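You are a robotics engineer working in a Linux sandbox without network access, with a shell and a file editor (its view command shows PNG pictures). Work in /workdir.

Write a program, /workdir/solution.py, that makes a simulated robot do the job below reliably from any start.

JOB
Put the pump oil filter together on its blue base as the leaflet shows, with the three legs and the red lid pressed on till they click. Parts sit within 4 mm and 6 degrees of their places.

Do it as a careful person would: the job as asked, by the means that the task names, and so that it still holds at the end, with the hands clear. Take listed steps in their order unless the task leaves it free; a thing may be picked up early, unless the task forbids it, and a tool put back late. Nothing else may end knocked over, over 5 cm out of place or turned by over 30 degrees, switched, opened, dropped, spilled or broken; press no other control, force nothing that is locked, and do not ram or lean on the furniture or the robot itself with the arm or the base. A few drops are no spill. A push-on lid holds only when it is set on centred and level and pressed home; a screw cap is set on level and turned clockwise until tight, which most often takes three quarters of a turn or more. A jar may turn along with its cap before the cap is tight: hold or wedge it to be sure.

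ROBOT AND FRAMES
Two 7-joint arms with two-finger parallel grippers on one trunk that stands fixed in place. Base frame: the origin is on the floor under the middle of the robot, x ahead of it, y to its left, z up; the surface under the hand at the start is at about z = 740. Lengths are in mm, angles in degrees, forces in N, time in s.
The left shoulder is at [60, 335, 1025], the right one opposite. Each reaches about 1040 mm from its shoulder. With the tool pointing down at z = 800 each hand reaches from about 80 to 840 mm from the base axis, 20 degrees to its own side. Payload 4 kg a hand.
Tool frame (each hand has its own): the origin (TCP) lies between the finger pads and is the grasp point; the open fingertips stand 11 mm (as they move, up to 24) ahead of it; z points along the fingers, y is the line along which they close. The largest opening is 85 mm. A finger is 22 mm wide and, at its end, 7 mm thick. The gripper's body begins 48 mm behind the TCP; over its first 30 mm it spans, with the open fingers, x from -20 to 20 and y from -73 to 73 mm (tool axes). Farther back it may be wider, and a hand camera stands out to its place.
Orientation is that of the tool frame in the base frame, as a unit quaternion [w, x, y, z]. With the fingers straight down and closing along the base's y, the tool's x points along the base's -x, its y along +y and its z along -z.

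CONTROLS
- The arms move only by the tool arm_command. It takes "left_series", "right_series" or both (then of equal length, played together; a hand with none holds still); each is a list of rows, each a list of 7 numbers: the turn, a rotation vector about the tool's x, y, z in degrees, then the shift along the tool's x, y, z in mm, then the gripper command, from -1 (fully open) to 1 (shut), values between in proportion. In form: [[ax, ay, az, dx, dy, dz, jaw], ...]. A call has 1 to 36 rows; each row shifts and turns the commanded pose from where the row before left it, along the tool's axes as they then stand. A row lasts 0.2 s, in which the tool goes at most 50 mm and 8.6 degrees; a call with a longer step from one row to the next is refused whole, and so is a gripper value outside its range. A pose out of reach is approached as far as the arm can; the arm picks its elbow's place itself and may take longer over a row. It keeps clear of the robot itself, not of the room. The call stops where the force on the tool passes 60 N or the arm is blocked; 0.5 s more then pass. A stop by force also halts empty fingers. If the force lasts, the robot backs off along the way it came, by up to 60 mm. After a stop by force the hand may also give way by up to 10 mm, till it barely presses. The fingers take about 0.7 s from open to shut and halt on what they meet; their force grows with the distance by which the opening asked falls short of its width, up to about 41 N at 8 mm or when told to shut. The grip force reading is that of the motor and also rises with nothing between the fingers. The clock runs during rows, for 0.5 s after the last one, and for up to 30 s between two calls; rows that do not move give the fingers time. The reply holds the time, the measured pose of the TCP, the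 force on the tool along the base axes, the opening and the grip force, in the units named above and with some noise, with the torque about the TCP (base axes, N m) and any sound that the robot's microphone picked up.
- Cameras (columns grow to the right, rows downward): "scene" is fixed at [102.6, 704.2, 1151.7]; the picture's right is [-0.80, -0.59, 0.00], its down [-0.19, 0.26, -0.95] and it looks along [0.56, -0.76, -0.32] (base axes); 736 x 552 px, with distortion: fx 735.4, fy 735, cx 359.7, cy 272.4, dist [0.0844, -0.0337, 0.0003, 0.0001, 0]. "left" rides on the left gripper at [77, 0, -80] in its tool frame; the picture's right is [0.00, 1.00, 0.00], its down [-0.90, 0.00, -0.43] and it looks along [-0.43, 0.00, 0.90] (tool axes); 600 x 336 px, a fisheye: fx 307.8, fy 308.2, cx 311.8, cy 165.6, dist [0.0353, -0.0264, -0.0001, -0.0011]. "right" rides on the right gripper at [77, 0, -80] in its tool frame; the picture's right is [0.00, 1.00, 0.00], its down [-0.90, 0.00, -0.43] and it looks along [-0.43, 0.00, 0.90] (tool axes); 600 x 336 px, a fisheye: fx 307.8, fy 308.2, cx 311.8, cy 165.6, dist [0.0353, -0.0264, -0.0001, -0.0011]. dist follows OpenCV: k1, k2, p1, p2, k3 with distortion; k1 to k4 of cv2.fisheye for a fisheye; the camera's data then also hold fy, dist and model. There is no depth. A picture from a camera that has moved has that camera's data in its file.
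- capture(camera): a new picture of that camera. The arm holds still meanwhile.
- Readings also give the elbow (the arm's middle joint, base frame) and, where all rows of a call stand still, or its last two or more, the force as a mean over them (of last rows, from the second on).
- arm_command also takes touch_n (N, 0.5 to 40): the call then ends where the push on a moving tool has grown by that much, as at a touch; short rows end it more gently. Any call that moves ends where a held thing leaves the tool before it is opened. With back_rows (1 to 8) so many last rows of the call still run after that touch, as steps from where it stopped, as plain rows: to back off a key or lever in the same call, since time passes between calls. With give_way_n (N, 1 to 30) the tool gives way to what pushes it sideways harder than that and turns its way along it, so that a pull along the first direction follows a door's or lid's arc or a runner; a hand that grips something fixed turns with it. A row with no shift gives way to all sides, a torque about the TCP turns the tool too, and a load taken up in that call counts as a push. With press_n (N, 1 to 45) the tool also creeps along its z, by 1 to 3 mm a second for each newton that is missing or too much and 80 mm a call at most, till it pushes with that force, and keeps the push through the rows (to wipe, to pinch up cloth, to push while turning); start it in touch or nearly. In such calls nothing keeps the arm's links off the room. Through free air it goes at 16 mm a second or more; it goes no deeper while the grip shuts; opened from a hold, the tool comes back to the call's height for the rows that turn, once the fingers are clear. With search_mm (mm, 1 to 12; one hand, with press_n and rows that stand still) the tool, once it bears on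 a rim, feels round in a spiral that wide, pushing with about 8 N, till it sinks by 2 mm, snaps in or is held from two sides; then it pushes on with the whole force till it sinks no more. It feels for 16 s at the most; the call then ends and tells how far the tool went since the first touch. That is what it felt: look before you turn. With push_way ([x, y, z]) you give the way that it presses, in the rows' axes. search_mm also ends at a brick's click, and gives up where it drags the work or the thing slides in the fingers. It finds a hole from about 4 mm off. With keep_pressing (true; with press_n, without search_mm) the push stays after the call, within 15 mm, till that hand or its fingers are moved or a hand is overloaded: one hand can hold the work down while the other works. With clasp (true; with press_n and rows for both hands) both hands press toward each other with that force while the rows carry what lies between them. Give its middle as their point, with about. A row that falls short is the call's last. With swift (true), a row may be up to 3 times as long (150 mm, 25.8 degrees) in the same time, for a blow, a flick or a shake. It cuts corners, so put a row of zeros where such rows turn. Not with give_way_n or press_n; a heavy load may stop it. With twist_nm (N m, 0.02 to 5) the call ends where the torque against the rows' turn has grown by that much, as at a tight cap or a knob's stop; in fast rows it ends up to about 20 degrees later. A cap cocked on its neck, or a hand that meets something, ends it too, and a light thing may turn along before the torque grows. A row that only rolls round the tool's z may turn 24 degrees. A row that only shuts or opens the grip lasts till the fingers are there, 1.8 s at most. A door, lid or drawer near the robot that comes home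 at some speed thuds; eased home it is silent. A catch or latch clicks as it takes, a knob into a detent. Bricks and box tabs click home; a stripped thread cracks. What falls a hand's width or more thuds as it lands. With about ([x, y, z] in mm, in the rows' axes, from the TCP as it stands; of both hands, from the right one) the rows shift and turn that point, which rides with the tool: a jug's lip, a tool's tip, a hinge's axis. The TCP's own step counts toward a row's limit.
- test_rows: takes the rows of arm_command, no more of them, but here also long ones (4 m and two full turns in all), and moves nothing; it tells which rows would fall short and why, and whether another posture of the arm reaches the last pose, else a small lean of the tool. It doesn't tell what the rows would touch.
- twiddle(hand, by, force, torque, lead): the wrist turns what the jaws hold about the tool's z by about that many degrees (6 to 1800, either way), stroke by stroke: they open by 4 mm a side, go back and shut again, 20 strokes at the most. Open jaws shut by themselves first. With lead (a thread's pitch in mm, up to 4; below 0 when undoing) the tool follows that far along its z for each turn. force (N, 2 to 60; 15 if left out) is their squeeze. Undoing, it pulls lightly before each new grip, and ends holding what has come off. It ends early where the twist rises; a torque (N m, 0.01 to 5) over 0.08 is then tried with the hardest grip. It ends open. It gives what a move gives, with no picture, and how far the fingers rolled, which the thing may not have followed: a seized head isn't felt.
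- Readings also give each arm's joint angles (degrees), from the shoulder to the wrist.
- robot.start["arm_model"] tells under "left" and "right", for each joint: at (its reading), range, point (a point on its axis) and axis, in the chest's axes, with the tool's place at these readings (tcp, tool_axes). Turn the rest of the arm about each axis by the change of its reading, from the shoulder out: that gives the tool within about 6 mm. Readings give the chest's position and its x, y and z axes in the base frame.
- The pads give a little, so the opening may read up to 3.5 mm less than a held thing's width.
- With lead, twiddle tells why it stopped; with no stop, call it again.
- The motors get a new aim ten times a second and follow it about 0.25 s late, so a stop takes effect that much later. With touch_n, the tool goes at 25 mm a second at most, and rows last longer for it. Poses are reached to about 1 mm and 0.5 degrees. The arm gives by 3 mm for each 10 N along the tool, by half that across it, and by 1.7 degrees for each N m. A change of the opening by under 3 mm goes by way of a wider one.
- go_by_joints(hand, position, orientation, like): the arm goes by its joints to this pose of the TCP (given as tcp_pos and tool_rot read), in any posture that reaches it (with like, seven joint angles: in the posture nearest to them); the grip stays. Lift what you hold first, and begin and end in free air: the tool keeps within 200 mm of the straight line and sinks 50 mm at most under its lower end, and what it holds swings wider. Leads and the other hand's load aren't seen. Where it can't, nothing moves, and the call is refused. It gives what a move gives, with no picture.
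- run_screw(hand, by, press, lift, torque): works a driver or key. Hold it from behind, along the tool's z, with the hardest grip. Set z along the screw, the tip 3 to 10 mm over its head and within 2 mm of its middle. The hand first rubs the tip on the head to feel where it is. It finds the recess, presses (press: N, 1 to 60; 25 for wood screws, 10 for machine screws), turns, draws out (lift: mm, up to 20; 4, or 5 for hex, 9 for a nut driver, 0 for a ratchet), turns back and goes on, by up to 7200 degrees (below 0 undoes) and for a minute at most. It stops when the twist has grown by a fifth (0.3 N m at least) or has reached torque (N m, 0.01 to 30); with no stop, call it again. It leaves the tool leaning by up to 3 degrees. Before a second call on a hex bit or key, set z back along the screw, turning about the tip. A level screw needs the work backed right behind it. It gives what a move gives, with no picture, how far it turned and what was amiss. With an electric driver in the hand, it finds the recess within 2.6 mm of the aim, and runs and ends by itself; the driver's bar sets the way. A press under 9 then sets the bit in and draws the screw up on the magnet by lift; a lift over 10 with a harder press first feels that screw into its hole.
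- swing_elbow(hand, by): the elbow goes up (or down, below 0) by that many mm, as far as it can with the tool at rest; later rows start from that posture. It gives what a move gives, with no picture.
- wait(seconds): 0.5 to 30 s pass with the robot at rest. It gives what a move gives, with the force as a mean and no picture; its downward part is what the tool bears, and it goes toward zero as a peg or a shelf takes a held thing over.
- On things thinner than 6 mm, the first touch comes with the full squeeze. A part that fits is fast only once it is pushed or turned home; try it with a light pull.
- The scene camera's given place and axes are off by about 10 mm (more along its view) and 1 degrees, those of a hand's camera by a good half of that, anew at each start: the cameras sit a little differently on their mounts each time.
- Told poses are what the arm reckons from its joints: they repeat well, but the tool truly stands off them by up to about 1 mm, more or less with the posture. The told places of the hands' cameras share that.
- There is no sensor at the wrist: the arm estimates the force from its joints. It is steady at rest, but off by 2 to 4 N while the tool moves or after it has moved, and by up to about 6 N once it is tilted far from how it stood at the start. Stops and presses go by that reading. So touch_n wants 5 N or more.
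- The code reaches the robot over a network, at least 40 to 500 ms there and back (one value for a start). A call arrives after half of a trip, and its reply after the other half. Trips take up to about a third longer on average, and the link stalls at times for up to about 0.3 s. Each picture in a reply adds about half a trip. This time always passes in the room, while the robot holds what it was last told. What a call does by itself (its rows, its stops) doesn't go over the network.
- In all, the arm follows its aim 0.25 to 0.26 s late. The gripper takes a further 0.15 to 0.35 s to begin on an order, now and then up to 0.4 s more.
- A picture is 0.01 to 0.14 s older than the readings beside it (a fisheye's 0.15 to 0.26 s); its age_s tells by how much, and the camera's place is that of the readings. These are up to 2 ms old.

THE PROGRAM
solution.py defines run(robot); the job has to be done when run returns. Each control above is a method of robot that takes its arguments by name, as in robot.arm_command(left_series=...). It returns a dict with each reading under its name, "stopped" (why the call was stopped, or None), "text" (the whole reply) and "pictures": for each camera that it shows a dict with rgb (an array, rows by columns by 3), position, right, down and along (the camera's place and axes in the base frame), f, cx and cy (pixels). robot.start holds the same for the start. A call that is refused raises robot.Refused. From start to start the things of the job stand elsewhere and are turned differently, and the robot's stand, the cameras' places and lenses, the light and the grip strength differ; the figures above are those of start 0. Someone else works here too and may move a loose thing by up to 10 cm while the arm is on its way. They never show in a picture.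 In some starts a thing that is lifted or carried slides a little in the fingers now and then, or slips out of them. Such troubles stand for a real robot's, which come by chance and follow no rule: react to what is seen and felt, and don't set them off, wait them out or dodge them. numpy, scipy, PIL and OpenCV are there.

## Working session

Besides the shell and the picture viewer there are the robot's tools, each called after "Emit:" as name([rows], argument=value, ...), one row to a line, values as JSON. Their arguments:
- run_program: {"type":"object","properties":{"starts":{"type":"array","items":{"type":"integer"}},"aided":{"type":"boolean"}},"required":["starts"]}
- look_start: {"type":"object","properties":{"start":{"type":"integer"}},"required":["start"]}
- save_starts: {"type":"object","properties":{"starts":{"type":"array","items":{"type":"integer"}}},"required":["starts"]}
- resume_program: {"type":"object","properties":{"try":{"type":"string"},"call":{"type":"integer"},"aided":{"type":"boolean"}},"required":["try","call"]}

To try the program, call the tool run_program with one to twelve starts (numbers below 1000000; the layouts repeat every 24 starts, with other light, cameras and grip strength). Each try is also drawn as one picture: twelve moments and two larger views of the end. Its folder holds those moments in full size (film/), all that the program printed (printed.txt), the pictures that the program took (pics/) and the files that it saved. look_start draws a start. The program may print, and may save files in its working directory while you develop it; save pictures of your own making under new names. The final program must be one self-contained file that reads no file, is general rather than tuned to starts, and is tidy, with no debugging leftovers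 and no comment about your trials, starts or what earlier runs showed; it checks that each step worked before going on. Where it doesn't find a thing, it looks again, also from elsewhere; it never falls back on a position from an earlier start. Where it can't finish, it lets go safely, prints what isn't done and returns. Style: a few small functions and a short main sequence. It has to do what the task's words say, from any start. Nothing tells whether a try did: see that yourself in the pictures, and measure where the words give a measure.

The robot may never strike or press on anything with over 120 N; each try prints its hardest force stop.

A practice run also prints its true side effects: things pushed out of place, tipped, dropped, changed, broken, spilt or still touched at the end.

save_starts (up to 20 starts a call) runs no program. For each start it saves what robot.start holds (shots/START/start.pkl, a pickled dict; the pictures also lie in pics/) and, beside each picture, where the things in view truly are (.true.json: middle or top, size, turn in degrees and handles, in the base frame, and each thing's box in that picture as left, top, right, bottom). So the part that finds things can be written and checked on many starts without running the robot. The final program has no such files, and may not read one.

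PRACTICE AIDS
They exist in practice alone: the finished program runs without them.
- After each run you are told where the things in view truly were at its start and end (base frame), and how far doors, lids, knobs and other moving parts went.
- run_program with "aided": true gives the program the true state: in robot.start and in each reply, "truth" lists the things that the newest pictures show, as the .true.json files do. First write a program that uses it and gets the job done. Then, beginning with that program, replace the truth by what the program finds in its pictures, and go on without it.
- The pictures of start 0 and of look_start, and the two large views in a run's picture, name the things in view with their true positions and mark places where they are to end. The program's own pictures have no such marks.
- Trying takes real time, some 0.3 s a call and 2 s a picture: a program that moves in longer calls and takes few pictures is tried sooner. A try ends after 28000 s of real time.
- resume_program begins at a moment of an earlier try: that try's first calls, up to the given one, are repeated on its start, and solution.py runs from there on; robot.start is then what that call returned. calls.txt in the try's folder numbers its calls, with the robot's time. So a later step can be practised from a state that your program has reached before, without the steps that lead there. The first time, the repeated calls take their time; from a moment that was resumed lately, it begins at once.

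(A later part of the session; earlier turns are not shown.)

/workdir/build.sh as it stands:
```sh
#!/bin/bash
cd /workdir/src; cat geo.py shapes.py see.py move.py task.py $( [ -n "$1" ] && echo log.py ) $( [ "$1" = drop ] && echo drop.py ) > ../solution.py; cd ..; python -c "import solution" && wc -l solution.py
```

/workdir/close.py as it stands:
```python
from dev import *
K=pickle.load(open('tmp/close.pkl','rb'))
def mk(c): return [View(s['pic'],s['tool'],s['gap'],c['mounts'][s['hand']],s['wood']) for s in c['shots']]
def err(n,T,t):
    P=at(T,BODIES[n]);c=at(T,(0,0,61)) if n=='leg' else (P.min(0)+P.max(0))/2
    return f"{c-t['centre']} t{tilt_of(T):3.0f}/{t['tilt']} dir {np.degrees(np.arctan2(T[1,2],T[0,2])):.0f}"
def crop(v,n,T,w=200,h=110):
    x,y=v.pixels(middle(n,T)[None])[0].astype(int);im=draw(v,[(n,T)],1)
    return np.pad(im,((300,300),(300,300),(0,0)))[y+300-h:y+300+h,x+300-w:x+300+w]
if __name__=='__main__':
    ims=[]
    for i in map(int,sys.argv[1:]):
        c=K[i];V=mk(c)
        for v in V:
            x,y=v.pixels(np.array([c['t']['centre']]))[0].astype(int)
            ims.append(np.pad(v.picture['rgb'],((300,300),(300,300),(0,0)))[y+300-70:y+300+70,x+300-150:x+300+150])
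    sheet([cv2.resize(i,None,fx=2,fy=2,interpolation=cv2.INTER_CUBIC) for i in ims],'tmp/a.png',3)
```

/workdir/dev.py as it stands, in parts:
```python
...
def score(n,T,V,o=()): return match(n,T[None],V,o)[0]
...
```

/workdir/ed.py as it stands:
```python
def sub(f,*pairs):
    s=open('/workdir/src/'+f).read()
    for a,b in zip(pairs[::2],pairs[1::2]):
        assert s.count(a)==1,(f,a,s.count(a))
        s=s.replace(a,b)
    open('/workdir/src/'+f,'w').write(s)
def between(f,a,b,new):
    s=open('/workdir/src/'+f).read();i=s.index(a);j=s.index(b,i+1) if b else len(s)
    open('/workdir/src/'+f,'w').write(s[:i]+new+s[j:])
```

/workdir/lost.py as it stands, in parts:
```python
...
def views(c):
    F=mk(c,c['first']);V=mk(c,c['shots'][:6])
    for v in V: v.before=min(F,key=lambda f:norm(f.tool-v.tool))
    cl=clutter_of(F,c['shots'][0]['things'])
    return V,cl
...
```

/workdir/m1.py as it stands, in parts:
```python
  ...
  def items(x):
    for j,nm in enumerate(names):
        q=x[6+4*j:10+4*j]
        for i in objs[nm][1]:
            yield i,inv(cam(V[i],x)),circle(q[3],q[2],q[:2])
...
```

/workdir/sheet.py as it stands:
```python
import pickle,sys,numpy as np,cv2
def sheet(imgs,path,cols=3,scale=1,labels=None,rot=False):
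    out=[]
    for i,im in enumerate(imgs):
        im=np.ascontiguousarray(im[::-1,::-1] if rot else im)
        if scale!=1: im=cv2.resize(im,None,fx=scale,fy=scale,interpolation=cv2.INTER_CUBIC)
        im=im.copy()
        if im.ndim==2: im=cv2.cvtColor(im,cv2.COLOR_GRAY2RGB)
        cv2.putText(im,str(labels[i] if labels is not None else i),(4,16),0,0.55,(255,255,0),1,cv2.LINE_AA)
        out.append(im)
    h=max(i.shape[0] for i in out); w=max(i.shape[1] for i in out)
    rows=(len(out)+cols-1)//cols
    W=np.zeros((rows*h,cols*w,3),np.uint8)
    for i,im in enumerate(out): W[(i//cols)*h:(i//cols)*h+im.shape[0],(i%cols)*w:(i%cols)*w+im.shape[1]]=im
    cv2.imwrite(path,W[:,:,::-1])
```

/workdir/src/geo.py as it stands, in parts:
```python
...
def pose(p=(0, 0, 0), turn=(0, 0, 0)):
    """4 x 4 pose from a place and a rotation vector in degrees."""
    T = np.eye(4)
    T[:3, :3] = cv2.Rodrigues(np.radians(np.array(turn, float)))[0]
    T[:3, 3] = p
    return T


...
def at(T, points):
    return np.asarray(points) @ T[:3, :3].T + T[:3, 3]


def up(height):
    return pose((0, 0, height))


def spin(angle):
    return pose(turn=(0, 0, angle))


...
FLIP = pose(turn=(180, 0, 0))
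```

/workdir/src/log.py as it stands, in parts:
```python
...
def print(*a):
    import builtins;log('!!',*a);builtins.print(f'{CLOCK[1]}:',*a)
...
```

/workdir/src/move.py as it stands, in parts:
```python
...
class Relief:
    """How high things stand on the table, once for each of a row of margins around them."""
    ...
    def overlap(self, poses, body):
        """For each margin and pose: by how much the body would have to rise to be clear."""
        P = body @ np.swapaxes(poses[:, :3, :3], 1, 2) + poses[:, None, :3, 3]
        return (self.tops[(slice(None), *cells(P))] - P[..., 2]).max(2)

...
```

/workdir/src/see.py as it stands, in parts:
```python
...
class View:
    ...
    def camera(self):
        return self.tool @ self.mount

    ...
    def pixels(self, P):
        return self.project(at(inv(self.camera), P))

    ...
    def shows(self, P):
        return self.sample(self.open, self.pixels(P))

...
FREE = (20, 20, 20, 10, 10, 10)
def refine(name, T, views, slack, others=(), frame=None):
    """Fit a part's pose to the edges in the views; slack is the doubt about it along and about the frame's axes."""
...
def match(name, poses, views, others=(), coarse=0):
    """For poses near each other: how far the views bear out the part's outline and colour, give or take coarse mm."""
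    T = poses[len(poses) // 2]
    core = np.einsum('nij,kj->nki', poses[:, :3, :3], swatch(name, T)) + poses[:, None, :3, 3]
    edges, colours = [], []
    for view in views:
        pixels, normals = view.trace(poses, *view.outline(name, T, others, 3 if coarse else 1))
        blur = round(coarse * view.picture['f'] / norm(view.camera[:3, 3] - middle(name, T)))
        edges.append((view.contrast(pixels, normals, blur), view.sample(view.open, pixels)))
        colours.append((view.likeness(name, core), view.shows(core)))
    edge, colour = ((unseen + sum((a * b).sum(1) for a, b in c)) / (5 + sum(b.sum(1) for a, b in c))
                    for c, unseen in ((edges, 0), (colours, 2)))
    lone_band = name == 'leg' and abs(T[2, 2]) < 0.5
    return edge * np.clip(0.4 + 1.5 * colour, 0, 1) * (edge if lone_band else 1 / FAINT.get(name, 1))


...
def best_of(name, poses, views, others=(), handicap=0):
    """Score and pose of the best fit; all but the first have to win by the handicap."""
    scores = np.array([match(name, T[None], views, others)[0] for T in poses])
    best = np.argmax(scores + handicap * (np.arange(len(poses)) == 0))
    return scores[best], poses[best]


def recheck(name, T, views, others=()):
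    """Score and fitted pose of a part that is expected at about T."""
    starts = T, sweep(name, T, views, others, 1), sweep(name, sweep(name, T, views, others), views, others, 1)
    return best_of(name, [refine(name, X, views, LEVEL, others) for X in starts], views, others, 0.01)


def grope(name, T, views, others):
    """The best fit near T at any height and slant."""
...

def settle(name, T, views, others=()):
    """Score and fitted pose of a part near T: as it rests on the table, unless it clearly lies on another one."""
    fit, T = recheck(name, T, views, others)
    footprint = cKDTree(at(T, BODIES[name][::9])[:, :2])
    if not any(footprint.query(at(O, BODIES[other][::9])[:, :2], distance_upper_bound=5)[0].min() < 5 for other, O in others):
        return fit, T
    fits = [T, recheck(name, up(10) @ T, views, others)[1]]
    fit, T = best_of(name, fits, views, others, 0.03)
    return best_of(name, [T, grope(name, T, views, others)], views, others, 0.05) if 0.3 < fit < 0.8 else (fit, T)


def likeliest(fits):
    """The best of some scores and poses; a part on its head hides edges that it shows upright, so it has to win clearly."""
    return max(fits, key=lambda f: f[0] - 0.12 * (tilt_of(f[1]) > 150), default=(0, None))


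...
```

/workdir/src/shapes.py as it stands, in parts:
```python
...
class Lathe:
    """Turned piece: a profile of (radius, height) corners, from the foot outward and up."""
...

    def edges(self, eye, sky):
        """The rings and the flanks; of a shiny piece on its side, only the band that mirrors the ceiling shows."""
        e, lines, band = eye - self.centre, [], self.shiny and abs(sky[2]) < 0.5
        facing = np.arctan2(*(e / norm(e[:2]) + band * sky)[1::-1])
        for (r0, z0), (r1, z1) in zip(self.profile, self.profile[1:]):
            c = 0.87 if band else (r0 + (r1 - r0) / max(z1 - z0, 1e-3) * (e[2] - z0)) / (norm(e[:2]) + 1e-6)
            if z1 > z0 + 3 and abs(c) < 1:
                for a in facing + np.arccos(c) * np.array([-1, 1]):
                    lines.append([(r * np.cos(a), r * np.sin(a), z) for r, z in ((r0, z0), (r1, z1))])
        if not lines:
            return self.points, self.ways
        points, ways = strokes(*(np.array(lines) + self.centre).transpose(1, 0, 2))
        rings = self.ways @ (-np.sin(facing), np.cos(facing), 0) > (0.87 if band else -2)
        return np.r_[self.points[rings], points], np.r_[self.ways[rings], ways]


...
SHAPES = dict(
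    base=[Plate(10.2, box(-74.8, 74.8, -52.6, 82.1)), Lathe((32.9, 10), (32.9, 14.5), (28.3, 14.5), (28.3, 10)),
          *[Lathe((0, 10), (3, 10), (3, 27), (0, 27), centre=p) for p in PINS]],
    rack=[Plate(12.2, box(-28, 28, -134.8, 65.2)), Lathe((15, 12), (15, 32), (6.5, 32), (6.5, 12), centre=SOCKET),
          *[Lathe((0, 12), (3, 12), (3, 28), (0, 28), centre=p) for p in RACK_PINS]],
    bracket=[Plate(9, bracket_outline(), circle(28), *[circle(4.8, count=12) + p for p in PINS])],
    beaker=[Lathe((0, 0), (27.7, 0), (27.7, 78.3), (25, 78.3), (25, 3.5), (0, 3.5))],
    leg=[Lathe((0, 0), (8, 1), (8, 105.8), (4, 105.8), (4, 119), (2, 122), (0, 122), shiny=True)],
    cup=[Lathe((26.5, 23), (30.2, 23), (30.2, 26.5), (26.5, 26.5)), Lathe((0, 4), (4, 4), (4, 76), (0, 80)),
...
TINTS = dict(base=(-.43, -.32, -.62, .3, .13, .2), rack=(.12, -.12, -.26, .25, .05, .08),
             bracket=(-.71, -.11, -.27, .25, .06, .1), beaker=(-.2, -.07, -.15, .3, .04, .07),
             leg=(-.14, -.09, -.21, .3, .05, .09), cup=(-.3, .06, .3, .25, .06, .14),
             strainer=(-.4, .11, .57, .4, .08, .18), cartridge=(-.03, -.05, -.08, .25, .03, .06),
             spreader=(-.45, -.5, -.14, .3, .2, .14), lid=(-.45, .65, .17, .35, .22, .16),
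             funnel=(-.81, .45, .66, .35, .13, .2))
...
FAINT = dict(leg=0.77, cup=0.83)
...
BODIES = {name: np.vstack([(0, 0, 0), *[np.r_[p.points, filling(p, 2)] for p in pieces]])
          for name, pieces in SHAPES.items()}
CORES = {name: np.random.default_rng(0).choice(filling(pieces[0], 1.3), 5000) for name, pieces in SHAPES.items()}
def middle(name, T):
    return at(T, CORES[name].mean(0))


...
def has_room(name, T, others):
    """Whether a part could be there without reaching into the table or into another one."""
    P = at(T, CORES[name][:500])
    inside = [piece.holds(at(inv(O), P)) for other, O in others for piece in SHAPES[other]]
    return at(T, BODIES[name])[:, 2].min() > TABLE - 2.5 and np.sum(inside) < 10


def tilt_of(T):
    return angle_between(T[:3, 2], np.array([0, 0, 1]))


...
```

View /workdir/tmp/a.png

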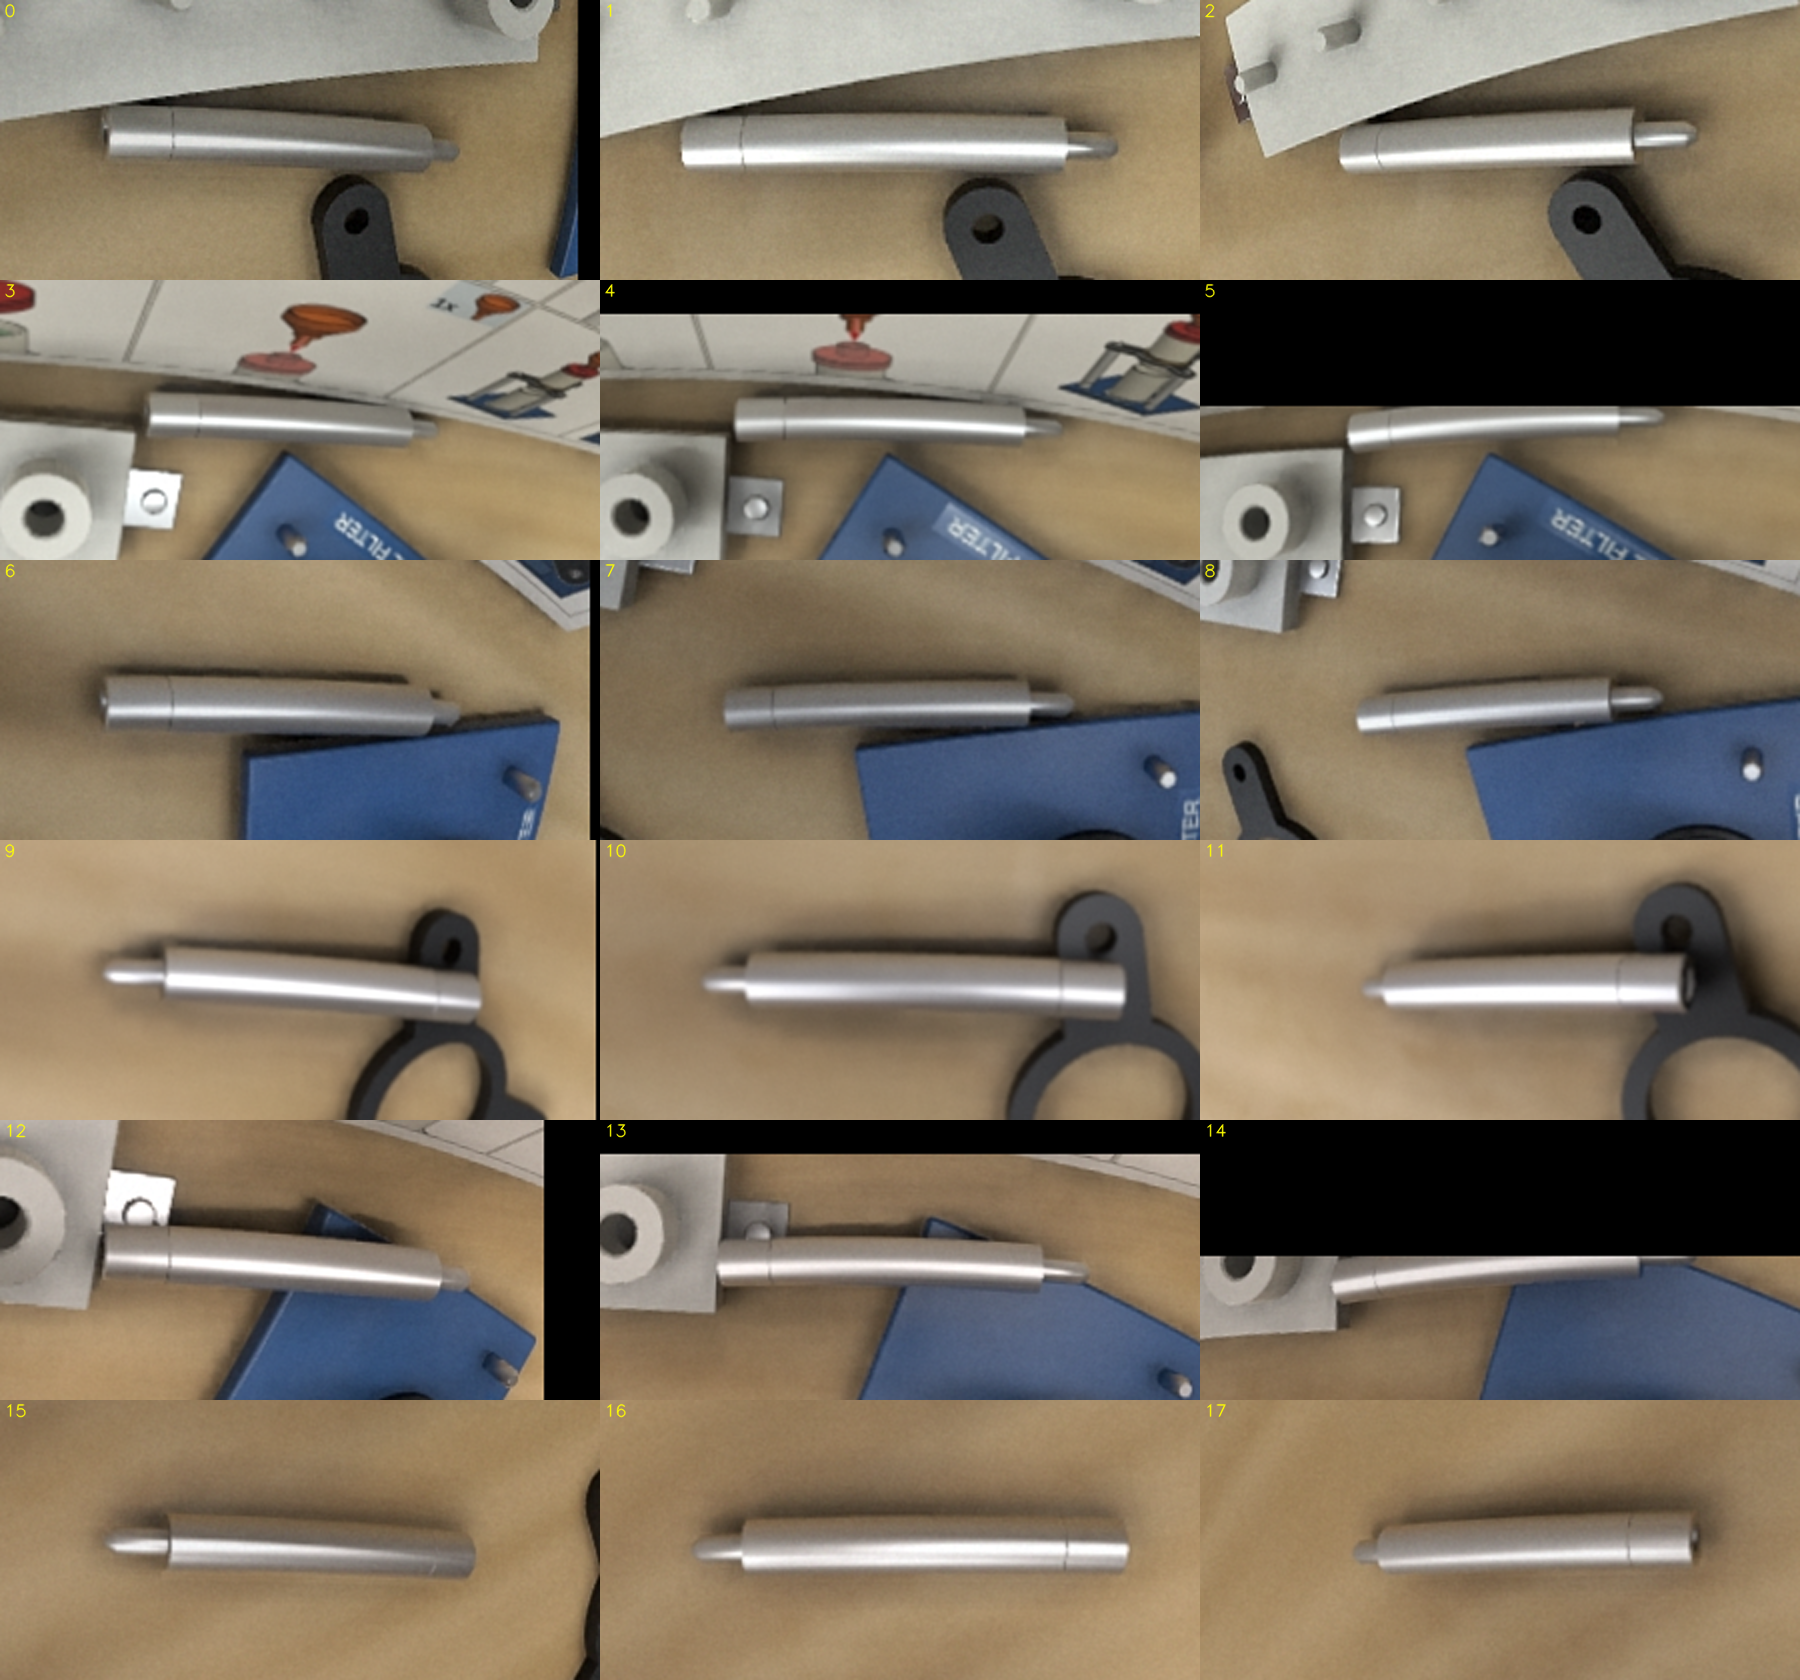

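```bash
cd /workdir && export OMP_NUM_THREADS=1; sed -i 's/\[y+300-70:y+300+70,x+300-150:x+300+150\]/[y+300-90:y+300+90,x+300-150:x+300+150]/; s/fx=2,fy=2/fx=1.3,fy=1.3/' close.py; python close.py 0 1 10 11 15
```

```text
(no output)
```

View /workdir/tmp/a.png

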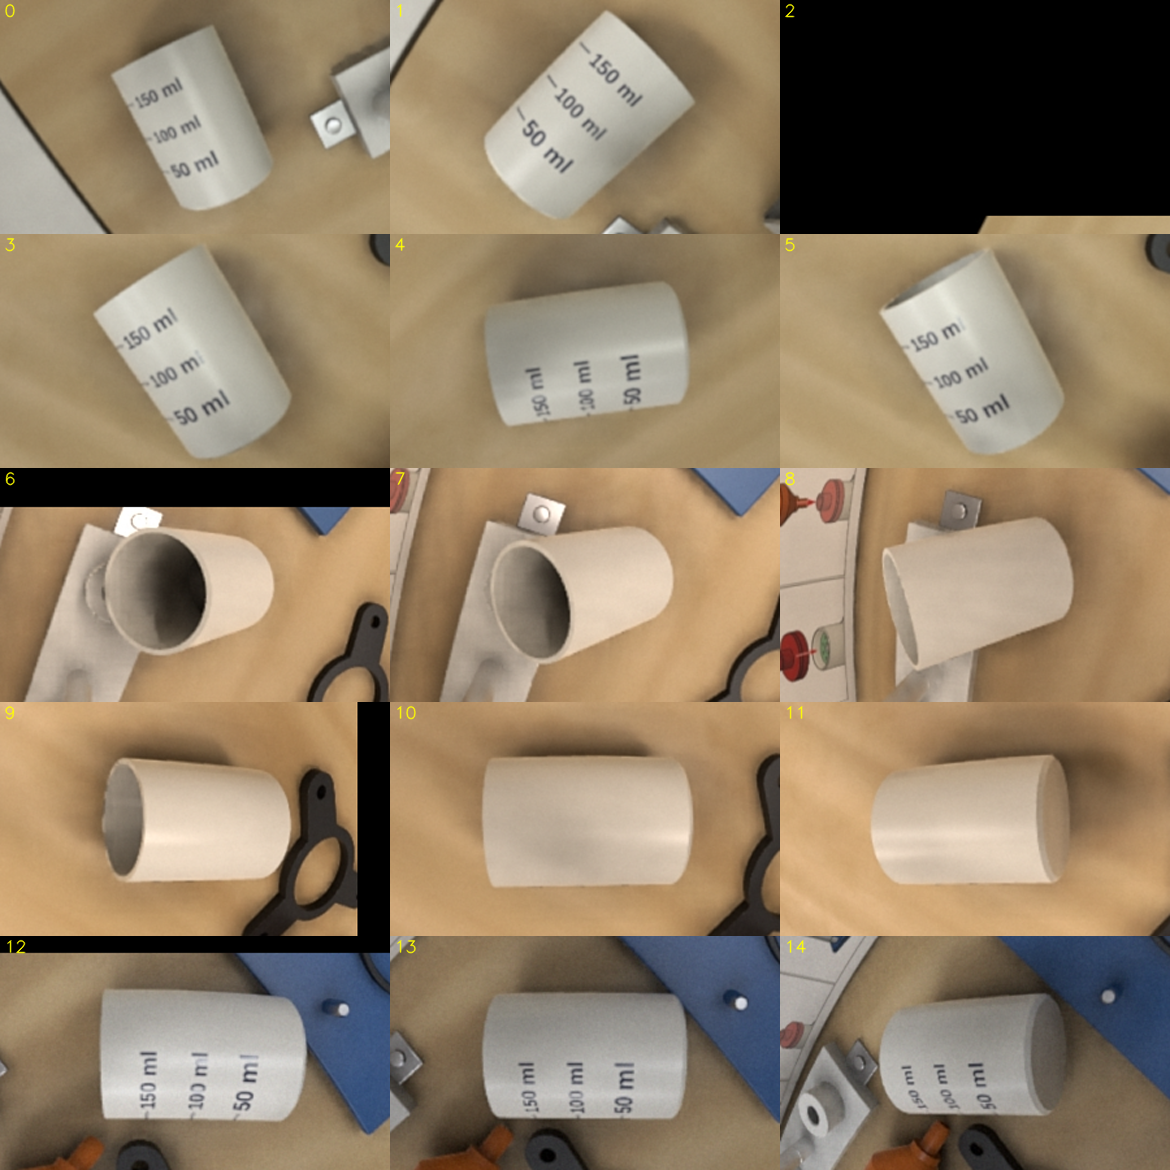

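```bash
cd /workdir && cat > t22.py <<'EOF'
from close import *
import dev
# true direction of the mouth: judged from the pictures
def both(c,V):
    T=c['T'];spot=pose(middle('beaker',T));out=[]
    for X in (T,spot@spin(180)@inv(spot)@T if tilt_of(T)>80 and tilt_of(T)<100 else T@up(78.3)@FLIP):
        if 80<tilt_of(X)<100: X=recheck('beaker',X,V,c['others'])[1]
        X=refine('beaker',X,V,FREE,c['others']);X=refine('beaker',X,V,FREE,c['others'])
        out.append((score('beaker',X,V,c['others']),X))
    return out
VV={i:mk(K[i]) for i in (0,1,10,11,15,16)}
for r,h in ((27.7,0),(26,1.7),(25.5,2.5),(25,3),(25,2),(24,3),(26,3)):
    dev.SHAPES['beaker'][:]=[Lathe((0,0),(r,0),*[(27.7,h)]*(h>0),(27.7,78.3),(25,78.3),(25,3.5),(0,3.5))]
    s=f'{r} {h}: '
    for i,V in VV.items():
        o=both(K[i],V);s+=f' {i}: '+'/'.join(f'{f:.3f}' for f,X in o)
    print(s,flush=True)
for i,V in VV.items():
    o=both(K[i],V);print(i,[ (round(tilt_of(X)),[int(np.sign((v.pixels(at(X,[(0,0,78)]))-v.pixels(at(X,[(0,0,0)])))[0,k])) for v in V[1:2] for k in(0,1)]) for f,X in o])
EOF
export OMP_NUM_THREADS=1; python t22.py
```

```text
27.7 0:  0: 0.881/0.354 1: 0.811/0.815 10: 0.814/0.820 11: 0.802/0.827 15: 0.847/0.819 16: 0.811/0.799
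26 1.7:  0: 0.861/0.304 1: 0.805/0.721 10: 0.793/0.829 11: 0.745/0.839 15: 0.843/0.795 16: 0.833/0.777
25.5 2.5:  0: 0.842/0.307 1: 0.791/0.690 10: 0.777/0.831 11: 0.713/0.827 15: 0.826/0.748 16: 0.807/0.758
25 3:  0: 0.798/0.314 1: 0.777/0.685 10: 0.758/0.830 11: 0.702/0.794 15: 0.788/0.736 16: 0.787/0.744
25 2:  0: 0.856/0.312 1: 0.800/0.716 10: 0.769/0.830 11: 0.731/0.830 15: 0.848/0.769 16: 0.822/0.774
24 3:  0: 0.832/0.310 1: 0.779/0.689 10: 0.739/0.828 11: 0.689/0.795 15: 0.797/0.714 16: 0.760/0.721
26 3:  0: 0.799/0.308 1: 0.780/0.680 10: 0.771/0.832 11: 0.706/0.802 15: 0.780/0.745 16: 0.804/0.741
0 [(90, [1, -1]), (90, [-1, 1])]
1 [(90, [-1, 1]), (91, [1, -1])]
10 [(137, [1, -1]), (43, [-1, 1])]
11 [(91, [1, -1]), (90, [-1, 1])]
15 [(90, [-1, -1]), (92, [1, 1])]
16 [(90, [-1, 1]), (91, [1, -1])]
```

```bash
cd /workdir && cp -r src tmp/src_016 && cat > e.py <<'EOF'
from ed import *
sub('shapes.py','beaker=[Lathe((0, 0), (27.7, 0), (27.7, 78.3)','beaker=[Lathe((0, 0), (25.2, 0), (27.7, 2), (27.7, 78.3)',
'''        """The rings and the flanks; of a shiny piece on its side, only the band that mirrors the ceiling shows."""
        e, lines, band = eye - self.centre, [], self.shiny and abs(sky[2]) < 0.5
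''','''        """The rings and the flanks, or only the bright band where that is all that shows."""
        e, lines, band = eye - self.centre, [], self.shows_band(eye, sky)
''',
'''    def edges(self, eye, sky):
        """The rings''','''    def shows_band(self, eye, sky):
        """From afar, a shiny piece on its side shows only as the band that mirrors the ceiling."""
        return self.shiny and abs(sky[2]) < 0.5 and norm(eye[:2]) > 240

    def edges(self, eye, sky):
        """The rings''')
sub('see.py',"""    lone_band = name == 'leg' and abs(T[2, 2]) < 0.5
""","""    lone_band = name == 'leg' and SHAPES[name][0].shows_band(at(inv(T), views[0].camera[:3, 3]), T[2, :3])
""")
between('see.py','def settle(','def likeliest','''def draped(name, T, others):
    """The pose near T in which the part lies lowest on the others."""
    centre = pose(middle(name, T))
    poses = np.array([centre @ pose(turn=(*lean, 0)) @ inv(centre) @ T for lean in product(range(-12, 13, 2), repeat=2)])
    lift = Relief(others).overlap(poses, CORES[name][:1500])[0] + 0.5
    return up(lift.min()) @ poses[lift.argmin()]


def settle(name, T, views, others=()):
    """Score and fitted pose of a part near T: as it rests on the table, unless it clearly lies on another one."""
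    fit, T = recheck(name, T, views, others)
    footprint = cKDTree(at(T, BODIES[name][::9])[:, :2])
    if not any(footprint.query(at(O, BODIES[other][::9])[:, :2], distance_upper_bound=5)[0].min() < 5 for other, O in others):
        return fit, T
    fits = [T, recheck(name, draped(name, T, others), views, others)[1]]
    fit, T = best_of(name, fits, views, others, 0.03 if has_room(name, T, others) else -0.03)
    return best_of(name, [T, grope(name, T, views, others)], views, others, 0.05) if 0.3 < fit < 0.8 else (fit, T)


''')
EOF
python e.py; cat > t23.py <<'EOF'
from close import *
ims=[]
for i in map(int,sys.argv[1:]):
    c=K[i];V=mk(c);n=c['name'];T=c['T'];o=[t for t in c['others'] if norm(t[1][:2,3]-T[:2,3])<220]
    t0=time.time();print(i,n,'start',err(n,T,c['t']))
    H=[X@up(s) for X in (T,T@up(122)@FLIP) for s in(-14,0,14)]
    F=[settle(n,X,V,o) for X in H]
    for f,X in F: print(f'    {f:.3f}',err(n,X,c['t']))
    X=likeliest(F)[1];ims+=[crop(v,n,X,150,70) for v in V];print(f'  {time.time()-t0:.0f}s')
sheet([cv2.resize(i,None,fx=2,fy=2,interpolation=cv2.INTER_CUBIC) for i in ims],'tmp/a.png',3)
EOF
export OMP_NUM_THREADS=1; python t23.py 2 3 4 5 6 7 8 9 13
```

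```text
2 leg start [-1.03  4.83  0.  ] t 90/90 dir 80
    0.728 [0.96 3.99 0.  ] t 90/90 dir 80
    0.729 [0.94 4.1  0.  ] t 90/90 dir 80
    0.806 [ 3.04 15.57  0.  ] t 90/90 dir 80
    0.894 [ 0.18  0.68 -0.7 ] t 90/90 dir -100
    0.916 [0.35 0.63 0.  ] t 90/90 dir -100
    0.916 [0.36 0.65 0.  ] t 90/90 dir -100
  2s
3 leg start [ 3.77 -3.34  0.  ] t 90/90 dir 120
    0.752 [ 4.28  1.07 -0.  ] t 90/90 dir 120
    0.750 [ 4.3   1.12 -0.  ] t 90/90 dir 120
    0.749 [ 4.32  1.12 -0.  ] t 90/90 dir 120
    0.695 [ 7.14 -4.   -0.  ] t 90/90 dir -60
    0.701 [ 7.19 -4.19 -0.  ] t 90/90 dir -60
    0.706 [ 7.19 -4.32 -0.  ] t 90/90 dir -60
  1s
4 leg start [-1.15  0.76  0.  ] t 90/90 dir -84
    0.920 [0.42 0.27 0.  ] t 90/90 dir -85
    0.920 [0.42 0.29 0.  ] t 90/90 dir -85
    0.920 [0.43 0.28 0.  ] t 90/90 dir -85
    0.804 [5.01 1.51 0.  ] t 90/90 dir 96
    0.806 [4.81 1.62 0.  ] t 90/90 dir 95
    0.812 [-1.06 15.44  0.  ] t 90/90 dir 95
  2s
5 leg start [-2.41  0.94  0.  ] t 90/90 dir 105
    0.796 [-2.24  3.22  0.  ] t 90/90 dir 106
    0.789 [-1.64  1.09  0.  ] t 90/90 dir 106
    0.797 [-2.58  4.32  0.  ] t 90/90 dir 106
    0.838 [-1.41  0.31  0.  ] t 90/90 dir -74
    0.844 [-1.49  0.59  0.  ] t 90/90 dir -74
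    0.840 [-1.42  0.37  0.  ] t 90/90 dir -74
  3s
6 leg start [-1.63  1.74  3.81] t 88/90 dir -71
    0.808 [-0.65  1.16  3.35] t 88/90 dir -71
    0.809 [-0.56  1.28  3.81] t 88/90 dir -70
    0.747 [2.34 1.6  4.27] t 88/90 dir -71
    0.764 [-0.98  2.88  4.27] t 92/90 dir 109
    0.761 [-0.85  2.08  3.81] t 92/90 dir 109
    0.762 [-0.98  2.13  3.35] t 92/90 dir 109
  1s
7 leg start [ 0.   -0.93  2.55] t 97/95 dir 100
    0.851 [ 1.25 -1.17  4.17] t 97/95 dir 100
    0.848 [ 0.79 -1.01  2.55] t 97/95 dir 100
    0.833 [ 0.45 -1.54  0.93] t 97/95 dir 100
    0.762 [ 3.71 -2.51  0.93] t 83/95 dir -79
    0.757 [ 1.28 -4.03  2.55] t 83/95 dir -79
    0.795 [  3.43 -15.69   4.17] t 83/95 dir -80
  4s
8 leg start [ 0.51  1.48 -0.  ] t 90/90 dir -169
    0.814 [-0.93 -0.12 -0.  ] t 90/90 dir -169
    0.819 [1.08 0.26 0.  ] t 90/90 dir -169
    0.804 [ 0.07  0.07 -0.  ] t 90/90 dir -169
    0.713 [ 2.84  0.63 -0.  ] t 90/90 dir 11
    0.708 [ 1.59  0.39 -0.  ] t 90/90 dir 11
    0.744 [15.9   3.15  0.  ] t 90/90 dir 11
  1s
9 leg start [ -0.12   0.68 -10.  ] t 90/82 dir -84
    0.704 [ 3.08  3.52 -0.37] t 92/82 dir -87
    0.844 [-0.1  -0.28 -0.1 ] t 80/82 dir -84
    0.749 [-0.2   0.95 -1.55] t 81/82 dir -84
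    0.888 [ 0.85 14.85 -3.56] t 97/82 dir 93
    0.681 [ 2.56 17.25 -1.19] t 92/82 dir 96
    0.698 [ 4.44  1.81 -1.58] t 91/82 dir 96
  4s
13 leg start [-0.72 -0.37  0.  ] t 90/90 dir 60
    0.829 [-1.67 -1.    0.  ] t 90/90 dir 60
    0.821 [-1.48 -0.79  0.  ] t 90/90 dir 60
    0.829 [-1.64 -0.96  0.  ] t 90/90 dir 60
    0.710 [-3.55 -4.27  0.  ] t 90/90 dir -120
    0.711 [-3.6  -4.34  0.  ] t 90/90 dir -120
    0.731 [ -9.32 -14.11   0.  ] t 90/90 dir -120
  1s
```

```bash
cd /workdir && cat > e.py <<'EOF'
from ed import *
sub('shapes.py','(8, 1), (8, 105.8)','(8, 1), (8, 18), (8, 105.8)')
sub('see.py','''    lift = Relief(others).overlap(poses, CORES[name][:1500])[0] + 0.5
''','''    lift = Relief(others).overlap(poses, BODIES[name][::3])[0]
''','''    fits = [T, recheck(name, draped(name, T, others), views, others)[1]]
    fit, T = best_of(name, fits, views, others, 0.03 if has_room(name, T, others) else -0.03)
''','''    fit, T = best_of(name, [recheck(name, draped(name, T, others), views, others)[1], T], views, others, 0.03)
''')
EOF
python e.py; cat > t23.py <<'EOF'
from close import *
ims=[]
for i in map(int,sys.argv[1:]):
    c=K[i];V=mk(c);n=c['name'];T=c['T'];o=[t for t in c['others'] if norm(t[1][:2,3]-T[:2,3])<220]
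    t0=time.time();print(i,n,'start',err(n,T,c['t']))
    H=[X@up(s) for X in (T,T@up(122)@FLIP) for s in(-14,0,14)]
    F=[settle(n,X,V,o) for X in H];G=[(score(n,X,V),X) for f,X in F]
    for k in (0,3):
        j=k+np.argmax([g[0] for g in G[k:k+3]]);print(f'    {F[j][0]:.3f} {G[j][0]:.3f}',err(n,G[j][1],c['t']))
    X=likeliest(G)[1];ims+=[crop(v,n,X,150,70) for v in V]
sheet([cv2.resize(i,None,fx=2,fy=2,interpolation=cv2.INTER_CUBIC) for i in ims[::2][:18]],'tmp/a.png',3)
EOF
export OMP_NUM_THREADS=1; python t23.py 2 3 4 5 6 7 8 9 13
```

```text
2 leg start [-1.03  4.83  0.  ] t 90/90 dir 80
    0.760 0.760 [ 3.04 15.74 -0.2 ] t 90/90 dir 80
    0.869 0.869 [ 0.26  0.4  -0.21] t 90/90 dir -100
3 leg start [ 3.77 -3.34  0.  ] t 90/90 dir 120
    0.717 0.717 [ 4.28  1.06 -0.  ] t 90/90 dir 120
    0.668 0.668 [ 4.31  1.11 -0.  ] t 90/90 dir -59
4 leg start [-1.15  0.76  0.  ] t 90/90 dir -84
    0.863 0.865 [ 0.53  0.05 -0.16] t 90/90 dir -85
    0.771 0.774 [-1.06 15.77 -0.22] t 90/90 dir 95
5 leg start [-2.41  0.94  0.  ] t 90/90 dir 105
    0.739 0.734 [ 0.65 -1.33 -0.  ] t 90/90 dir 104
    0.824 0.824 [-0.88  0.56  1.88] t 89/90 dir -74
6 leg start [-1.63  1.74  3.81] t 88/90 dir -71
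    0.753 0.779 [-0.62  1.07  3.35] t 88/90 dir -71
    0.722 0.751 [-0.83  2.    3.81] t 92/90 dir 109
7 leg start [ 0.   -0.93  2.55] t 97/95 dir 100
    0.845 0.845 [ 0.55 -1.51  1.61] t 94/95 dir 100
    0.774 0.774 [  2.64 -16.81   0.86] t 85/95 dir -80
8 leg start [ 0.51  1.48 -0.  ] t 90/90 dir -169
    0.771 0.771 [ 0.84  0.21 -0.  ] t 90/90 dir -169
    0.700 0.700 [15.81  3.12 -0.  ] t 90/90 dir 11
9 leg start [ -0.12   0.68 -10.  ] t 90/82 dir -84
    0.679 0.679 [ 4.69  0.03 -1.32] t 89/82 dir -83
    0.697 0.697 [ 3.77 11.93 14.76] t 79/82 dir 89
13 leg start [-0.72 -0.37  0.  ] t 90/90 dir 60
    0.779 0.779 [-1.57 -0.84  0.  ] t 90/90 dir 60
    0.686 0.686 [ -9.36 -14.16   0.  ] t 90/90 dir -120
```

View /workdir/tmp/a.png

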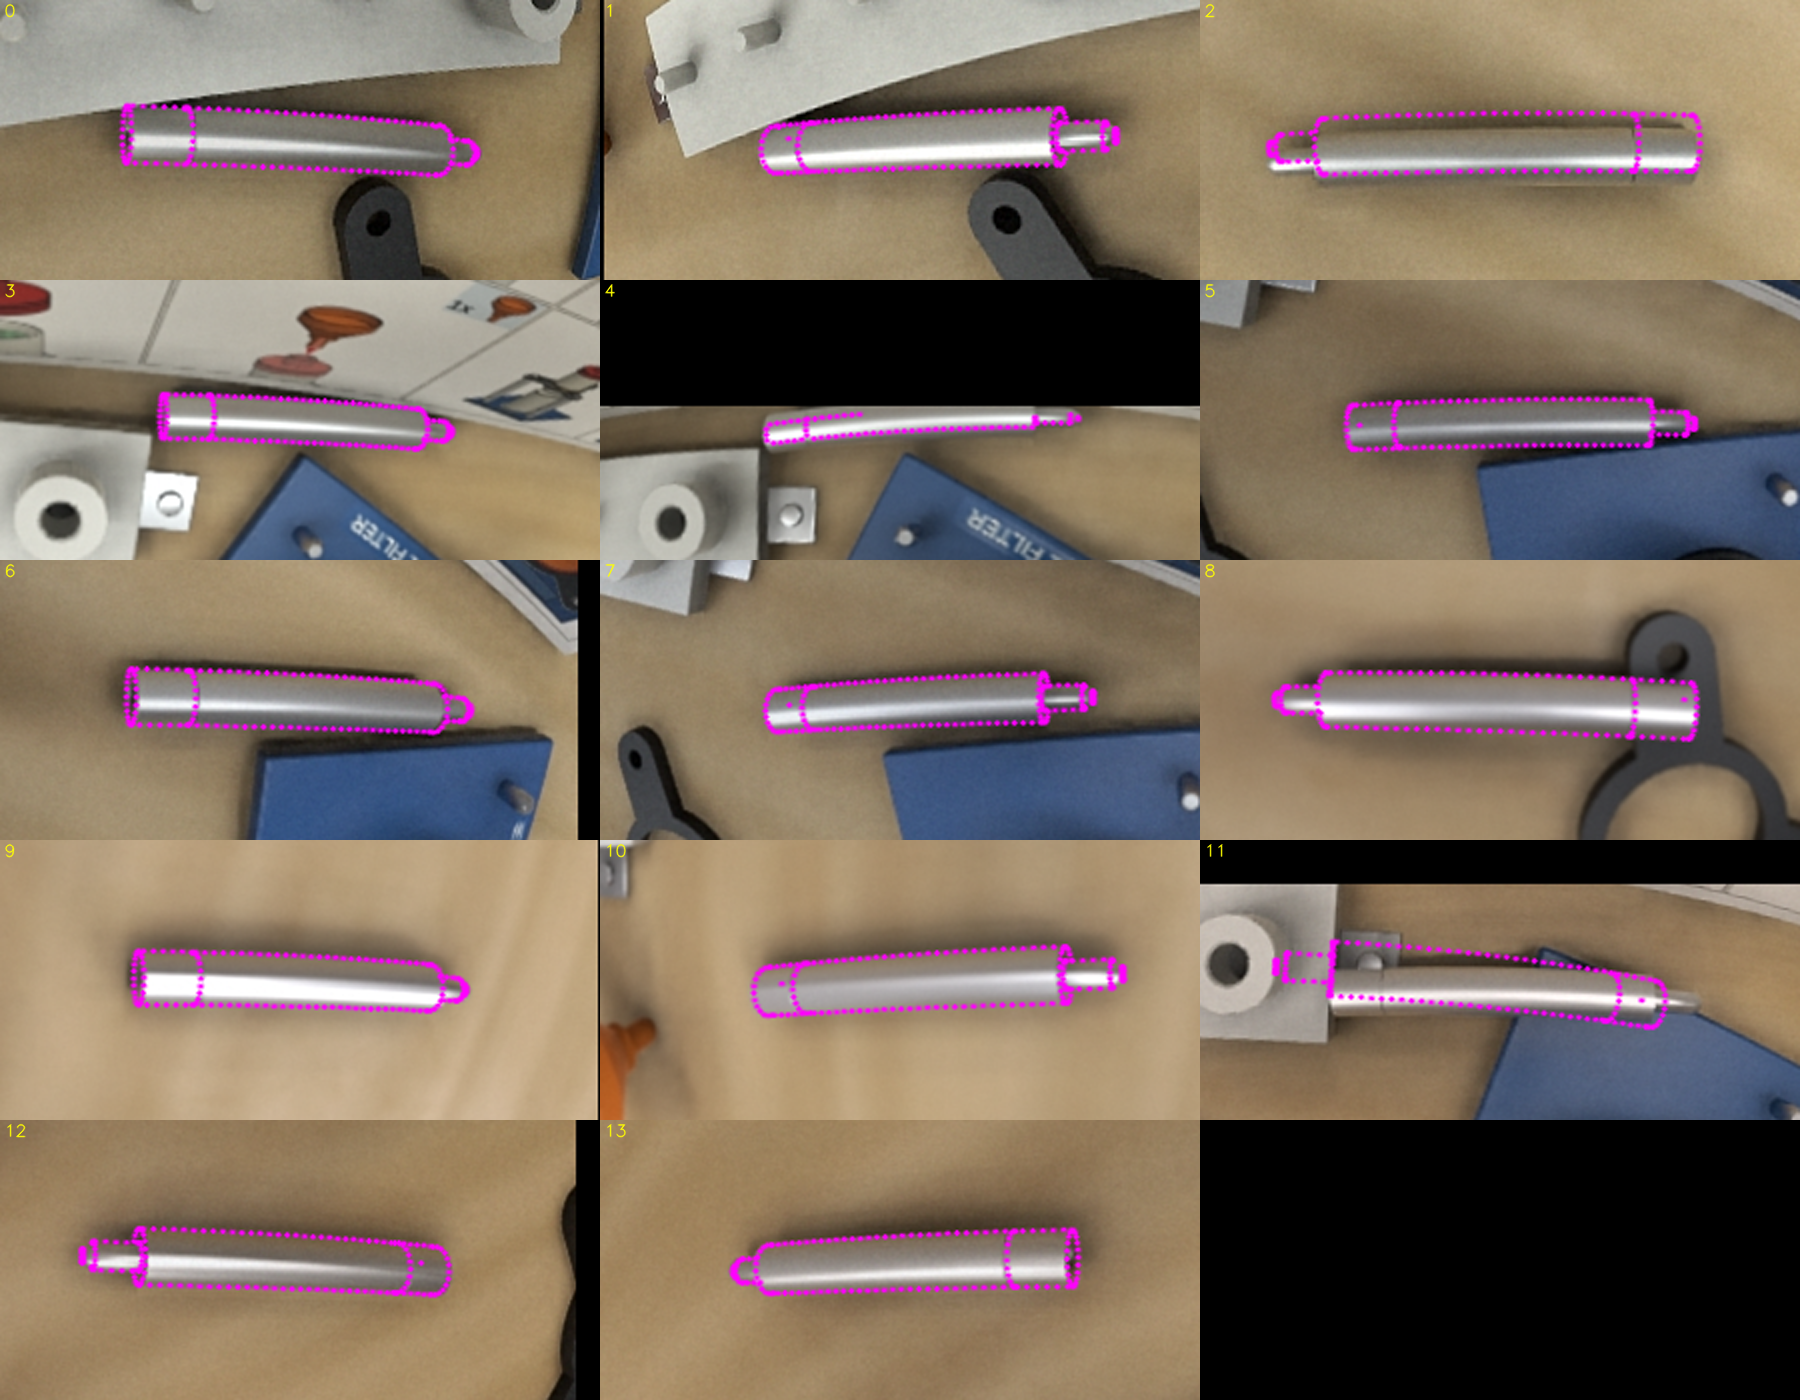

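```bash
cd /workdir && cat > e.py <<'EOF'
from ed import *
between('see.py','def draped(','def settle','''def draped(name, T, others):
    """The pose near T in which the part lies lowest on the others."""
    centre, moves = middle(name, T), np.array(list(product(*[(0, -4, 4)] * 2, *[range(-12, 13, 2)] * 2)))
    poses = np.array([pose(centre + (x, y, 0), (a, b, 0)) for x, y, a, b in moves]) @ pose(-centre) @ T
    lift = Relief(others).overlap(poses, np.random.default_rng(0).choice(BODIES[name], 600))[0]
    best = np.argmin(lift + abs(moves) @ (0.4, 0.4, 0.03, 0.03))
    return up(lift[best]) @ poses[best]


''')
sub('see.py','''    lone_band = name == 'leg' and SHAPES[name][0].shows_band(at(inv(T), views[0].camera[:3, 3]), T[2, :3])
    return edge * np.clip(0.4 + 1.5 * colour, 0, 1) * (edge if lone_band else 1 / FAINT.get(name, 1))
''','''    if name == 'leg' and abs(T[2, 2]) < 0.5:
        band = SHAPES[name][0].shows_band(at(inv(T), views[0].camera[:3, 3]), T[2, :3])
        return edge * (edge * np.clip(0.4 + 1.5 * colour, 0, 1) if band else 0.8 + 0.8 * colour)
    return edge * np.clip(0.4 + 1.5 * colour, 0, 1) / FAINT.get(name, 1)
''')
EOF
python e.py;export OMP_NUM_THREADS=1; time python t23.py 2 3 4 5 6 7 8 9 13
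```

```text
2 leg start [-1.03  4.83  0.  ] t 90/90 dir 80
    0.798 0.798 [ 2.92 15.81 -0.68] t 90/90 dir 80
    0.957 0.957 [0.62 0.63 0.99] t 91/90 dir -100
3 leg start [ 3.77 -3.34  0.  ] t 90/90 dir 120
    0.704 0.704 [ 4.28  1.06 -0.  ] t 90/90 dir 120
    0.720 0.720 [  8.13 -13.9    0.  ] t 90/90 dir -59
4 leg start [-1.15  0.76  0.  ] t 90/90 dir -84
    0.930 0.931 [ 0.51 -0.08 -0.51] t 90/90 dir -85
    0.855 0.855 [5.01 1.46 0.  ] t 90/90 dir 95
5 leg start [-2.41  0.94  0.  ] t 90/90 dir 105
    0.785 0.796 [-1.92  1.73 -0.33] t 89/90 dir 106
    0.861 0.857 [-1.49  0.1  -0.55] t 89/90 dir -74
6 leg start [-1.63  1.74  3.81] t 88/90 dir -71
    0.828 0.856 [-0.62  1.07  3.35] t 88/90 dir -71
    0.772 0.804 [-0.83  2.    3.81] t 92/90 dir 109
7 leg start [ 0.   -0.93  2.55] t 97/95 dir 100
    0.846 0.846 [ 0.17 -2.38 -0.55] t 97/95 dir 100
    0.826 0.826 [  1.6  -14.08  -2.04] t 88/95 dir -81
8 leg start [ 0.51  1.48 -0.  ] t 90/90 dir -169
    0.794 0.794 [ 0.84  0.21 -0.  ] t 90/90 dir -169
    0.709 0.709 [15.81  3.12 -0.  ] t 90/90 dir 11
9 leg start [ -0.12   0.68 -10.  ] t 90/82 dir -84
    0.758 0.738 [ 2.73  0.62 -3.46] t 86/82 dir -85
    0.714 0.681 [ 2.44 16.09 -2.1 ] t 93/82 dir 96
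13 leg start [-0.72 -0.37  0.  ] t 90/90 dir 60
    0.789 0.789 [-1.57 -0.84  0.  ] t 90/90 dir 60
    0.680 0.680 [ -9.45 -14.3    0.  ] t 90/90 dir -120
real	0m24.202s
user	0m23.063s
sys	0m1.132s
```

```bash
cd /workdir && cat > t24.py <<'EOF'
from close import *
ims=[]
for i in map(int,sys.argv[1:]):
    c=K[i];V=mk(c)
    print([[t['centre'] for t in s['truth'] if t['name']=='stand leg' and t['tilt']>20] for s in c['shots']])
    for v in V:
        x,y=v.pixels(np.array([c['t']['centre']]))[0].astype(int)
        col=v.colour;foreign=1-np.exp(-((col[...,1:]/(0.05,0.11))**2).sum(-1)**2);lk=foreign*np.exp(-(((col-TINTS['leg'][:3])/TINTS['leg'][3:])**2).sum(-1)/6)
        for im in (v.picture['rgb'],np.uint8(np.dstack([lk*255]*3))):
            ims.append(np.pad(im,((300,300),(300,300),(0,0)))[y+300-45:y+300+45,x+300-130:x+300+130])
sheet([cv2.resize(i,None,fx=1.5,fy=1.5,interpolation=cv2.INTER_CUBIC) for i in ims],'tmp/a.png',4)
EOF
export OMP_NUM_THREADS=1; python t24.py 3 9 8 2
```

```text
[[[497.0, 9.0, 748.0]], [[497.0, 9.0, 748.0]], [[497.0, 9.0, 748.0]]]
[[[777.0, 89.0, 758.0]], [[777.0, 89.0, 758.0]], [[777.0, 89.0, 758.0]]]
[[[580.0, 287.0, 748.0]], [[580.0, 287.0, 748.0]], [[580.0, 287.0, 748.0]]]
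[[[683.0, 245.0, 748.0]], [[683.0, 245.0, 748.0]], [[683.0, 245.0, 748.0]]]
```

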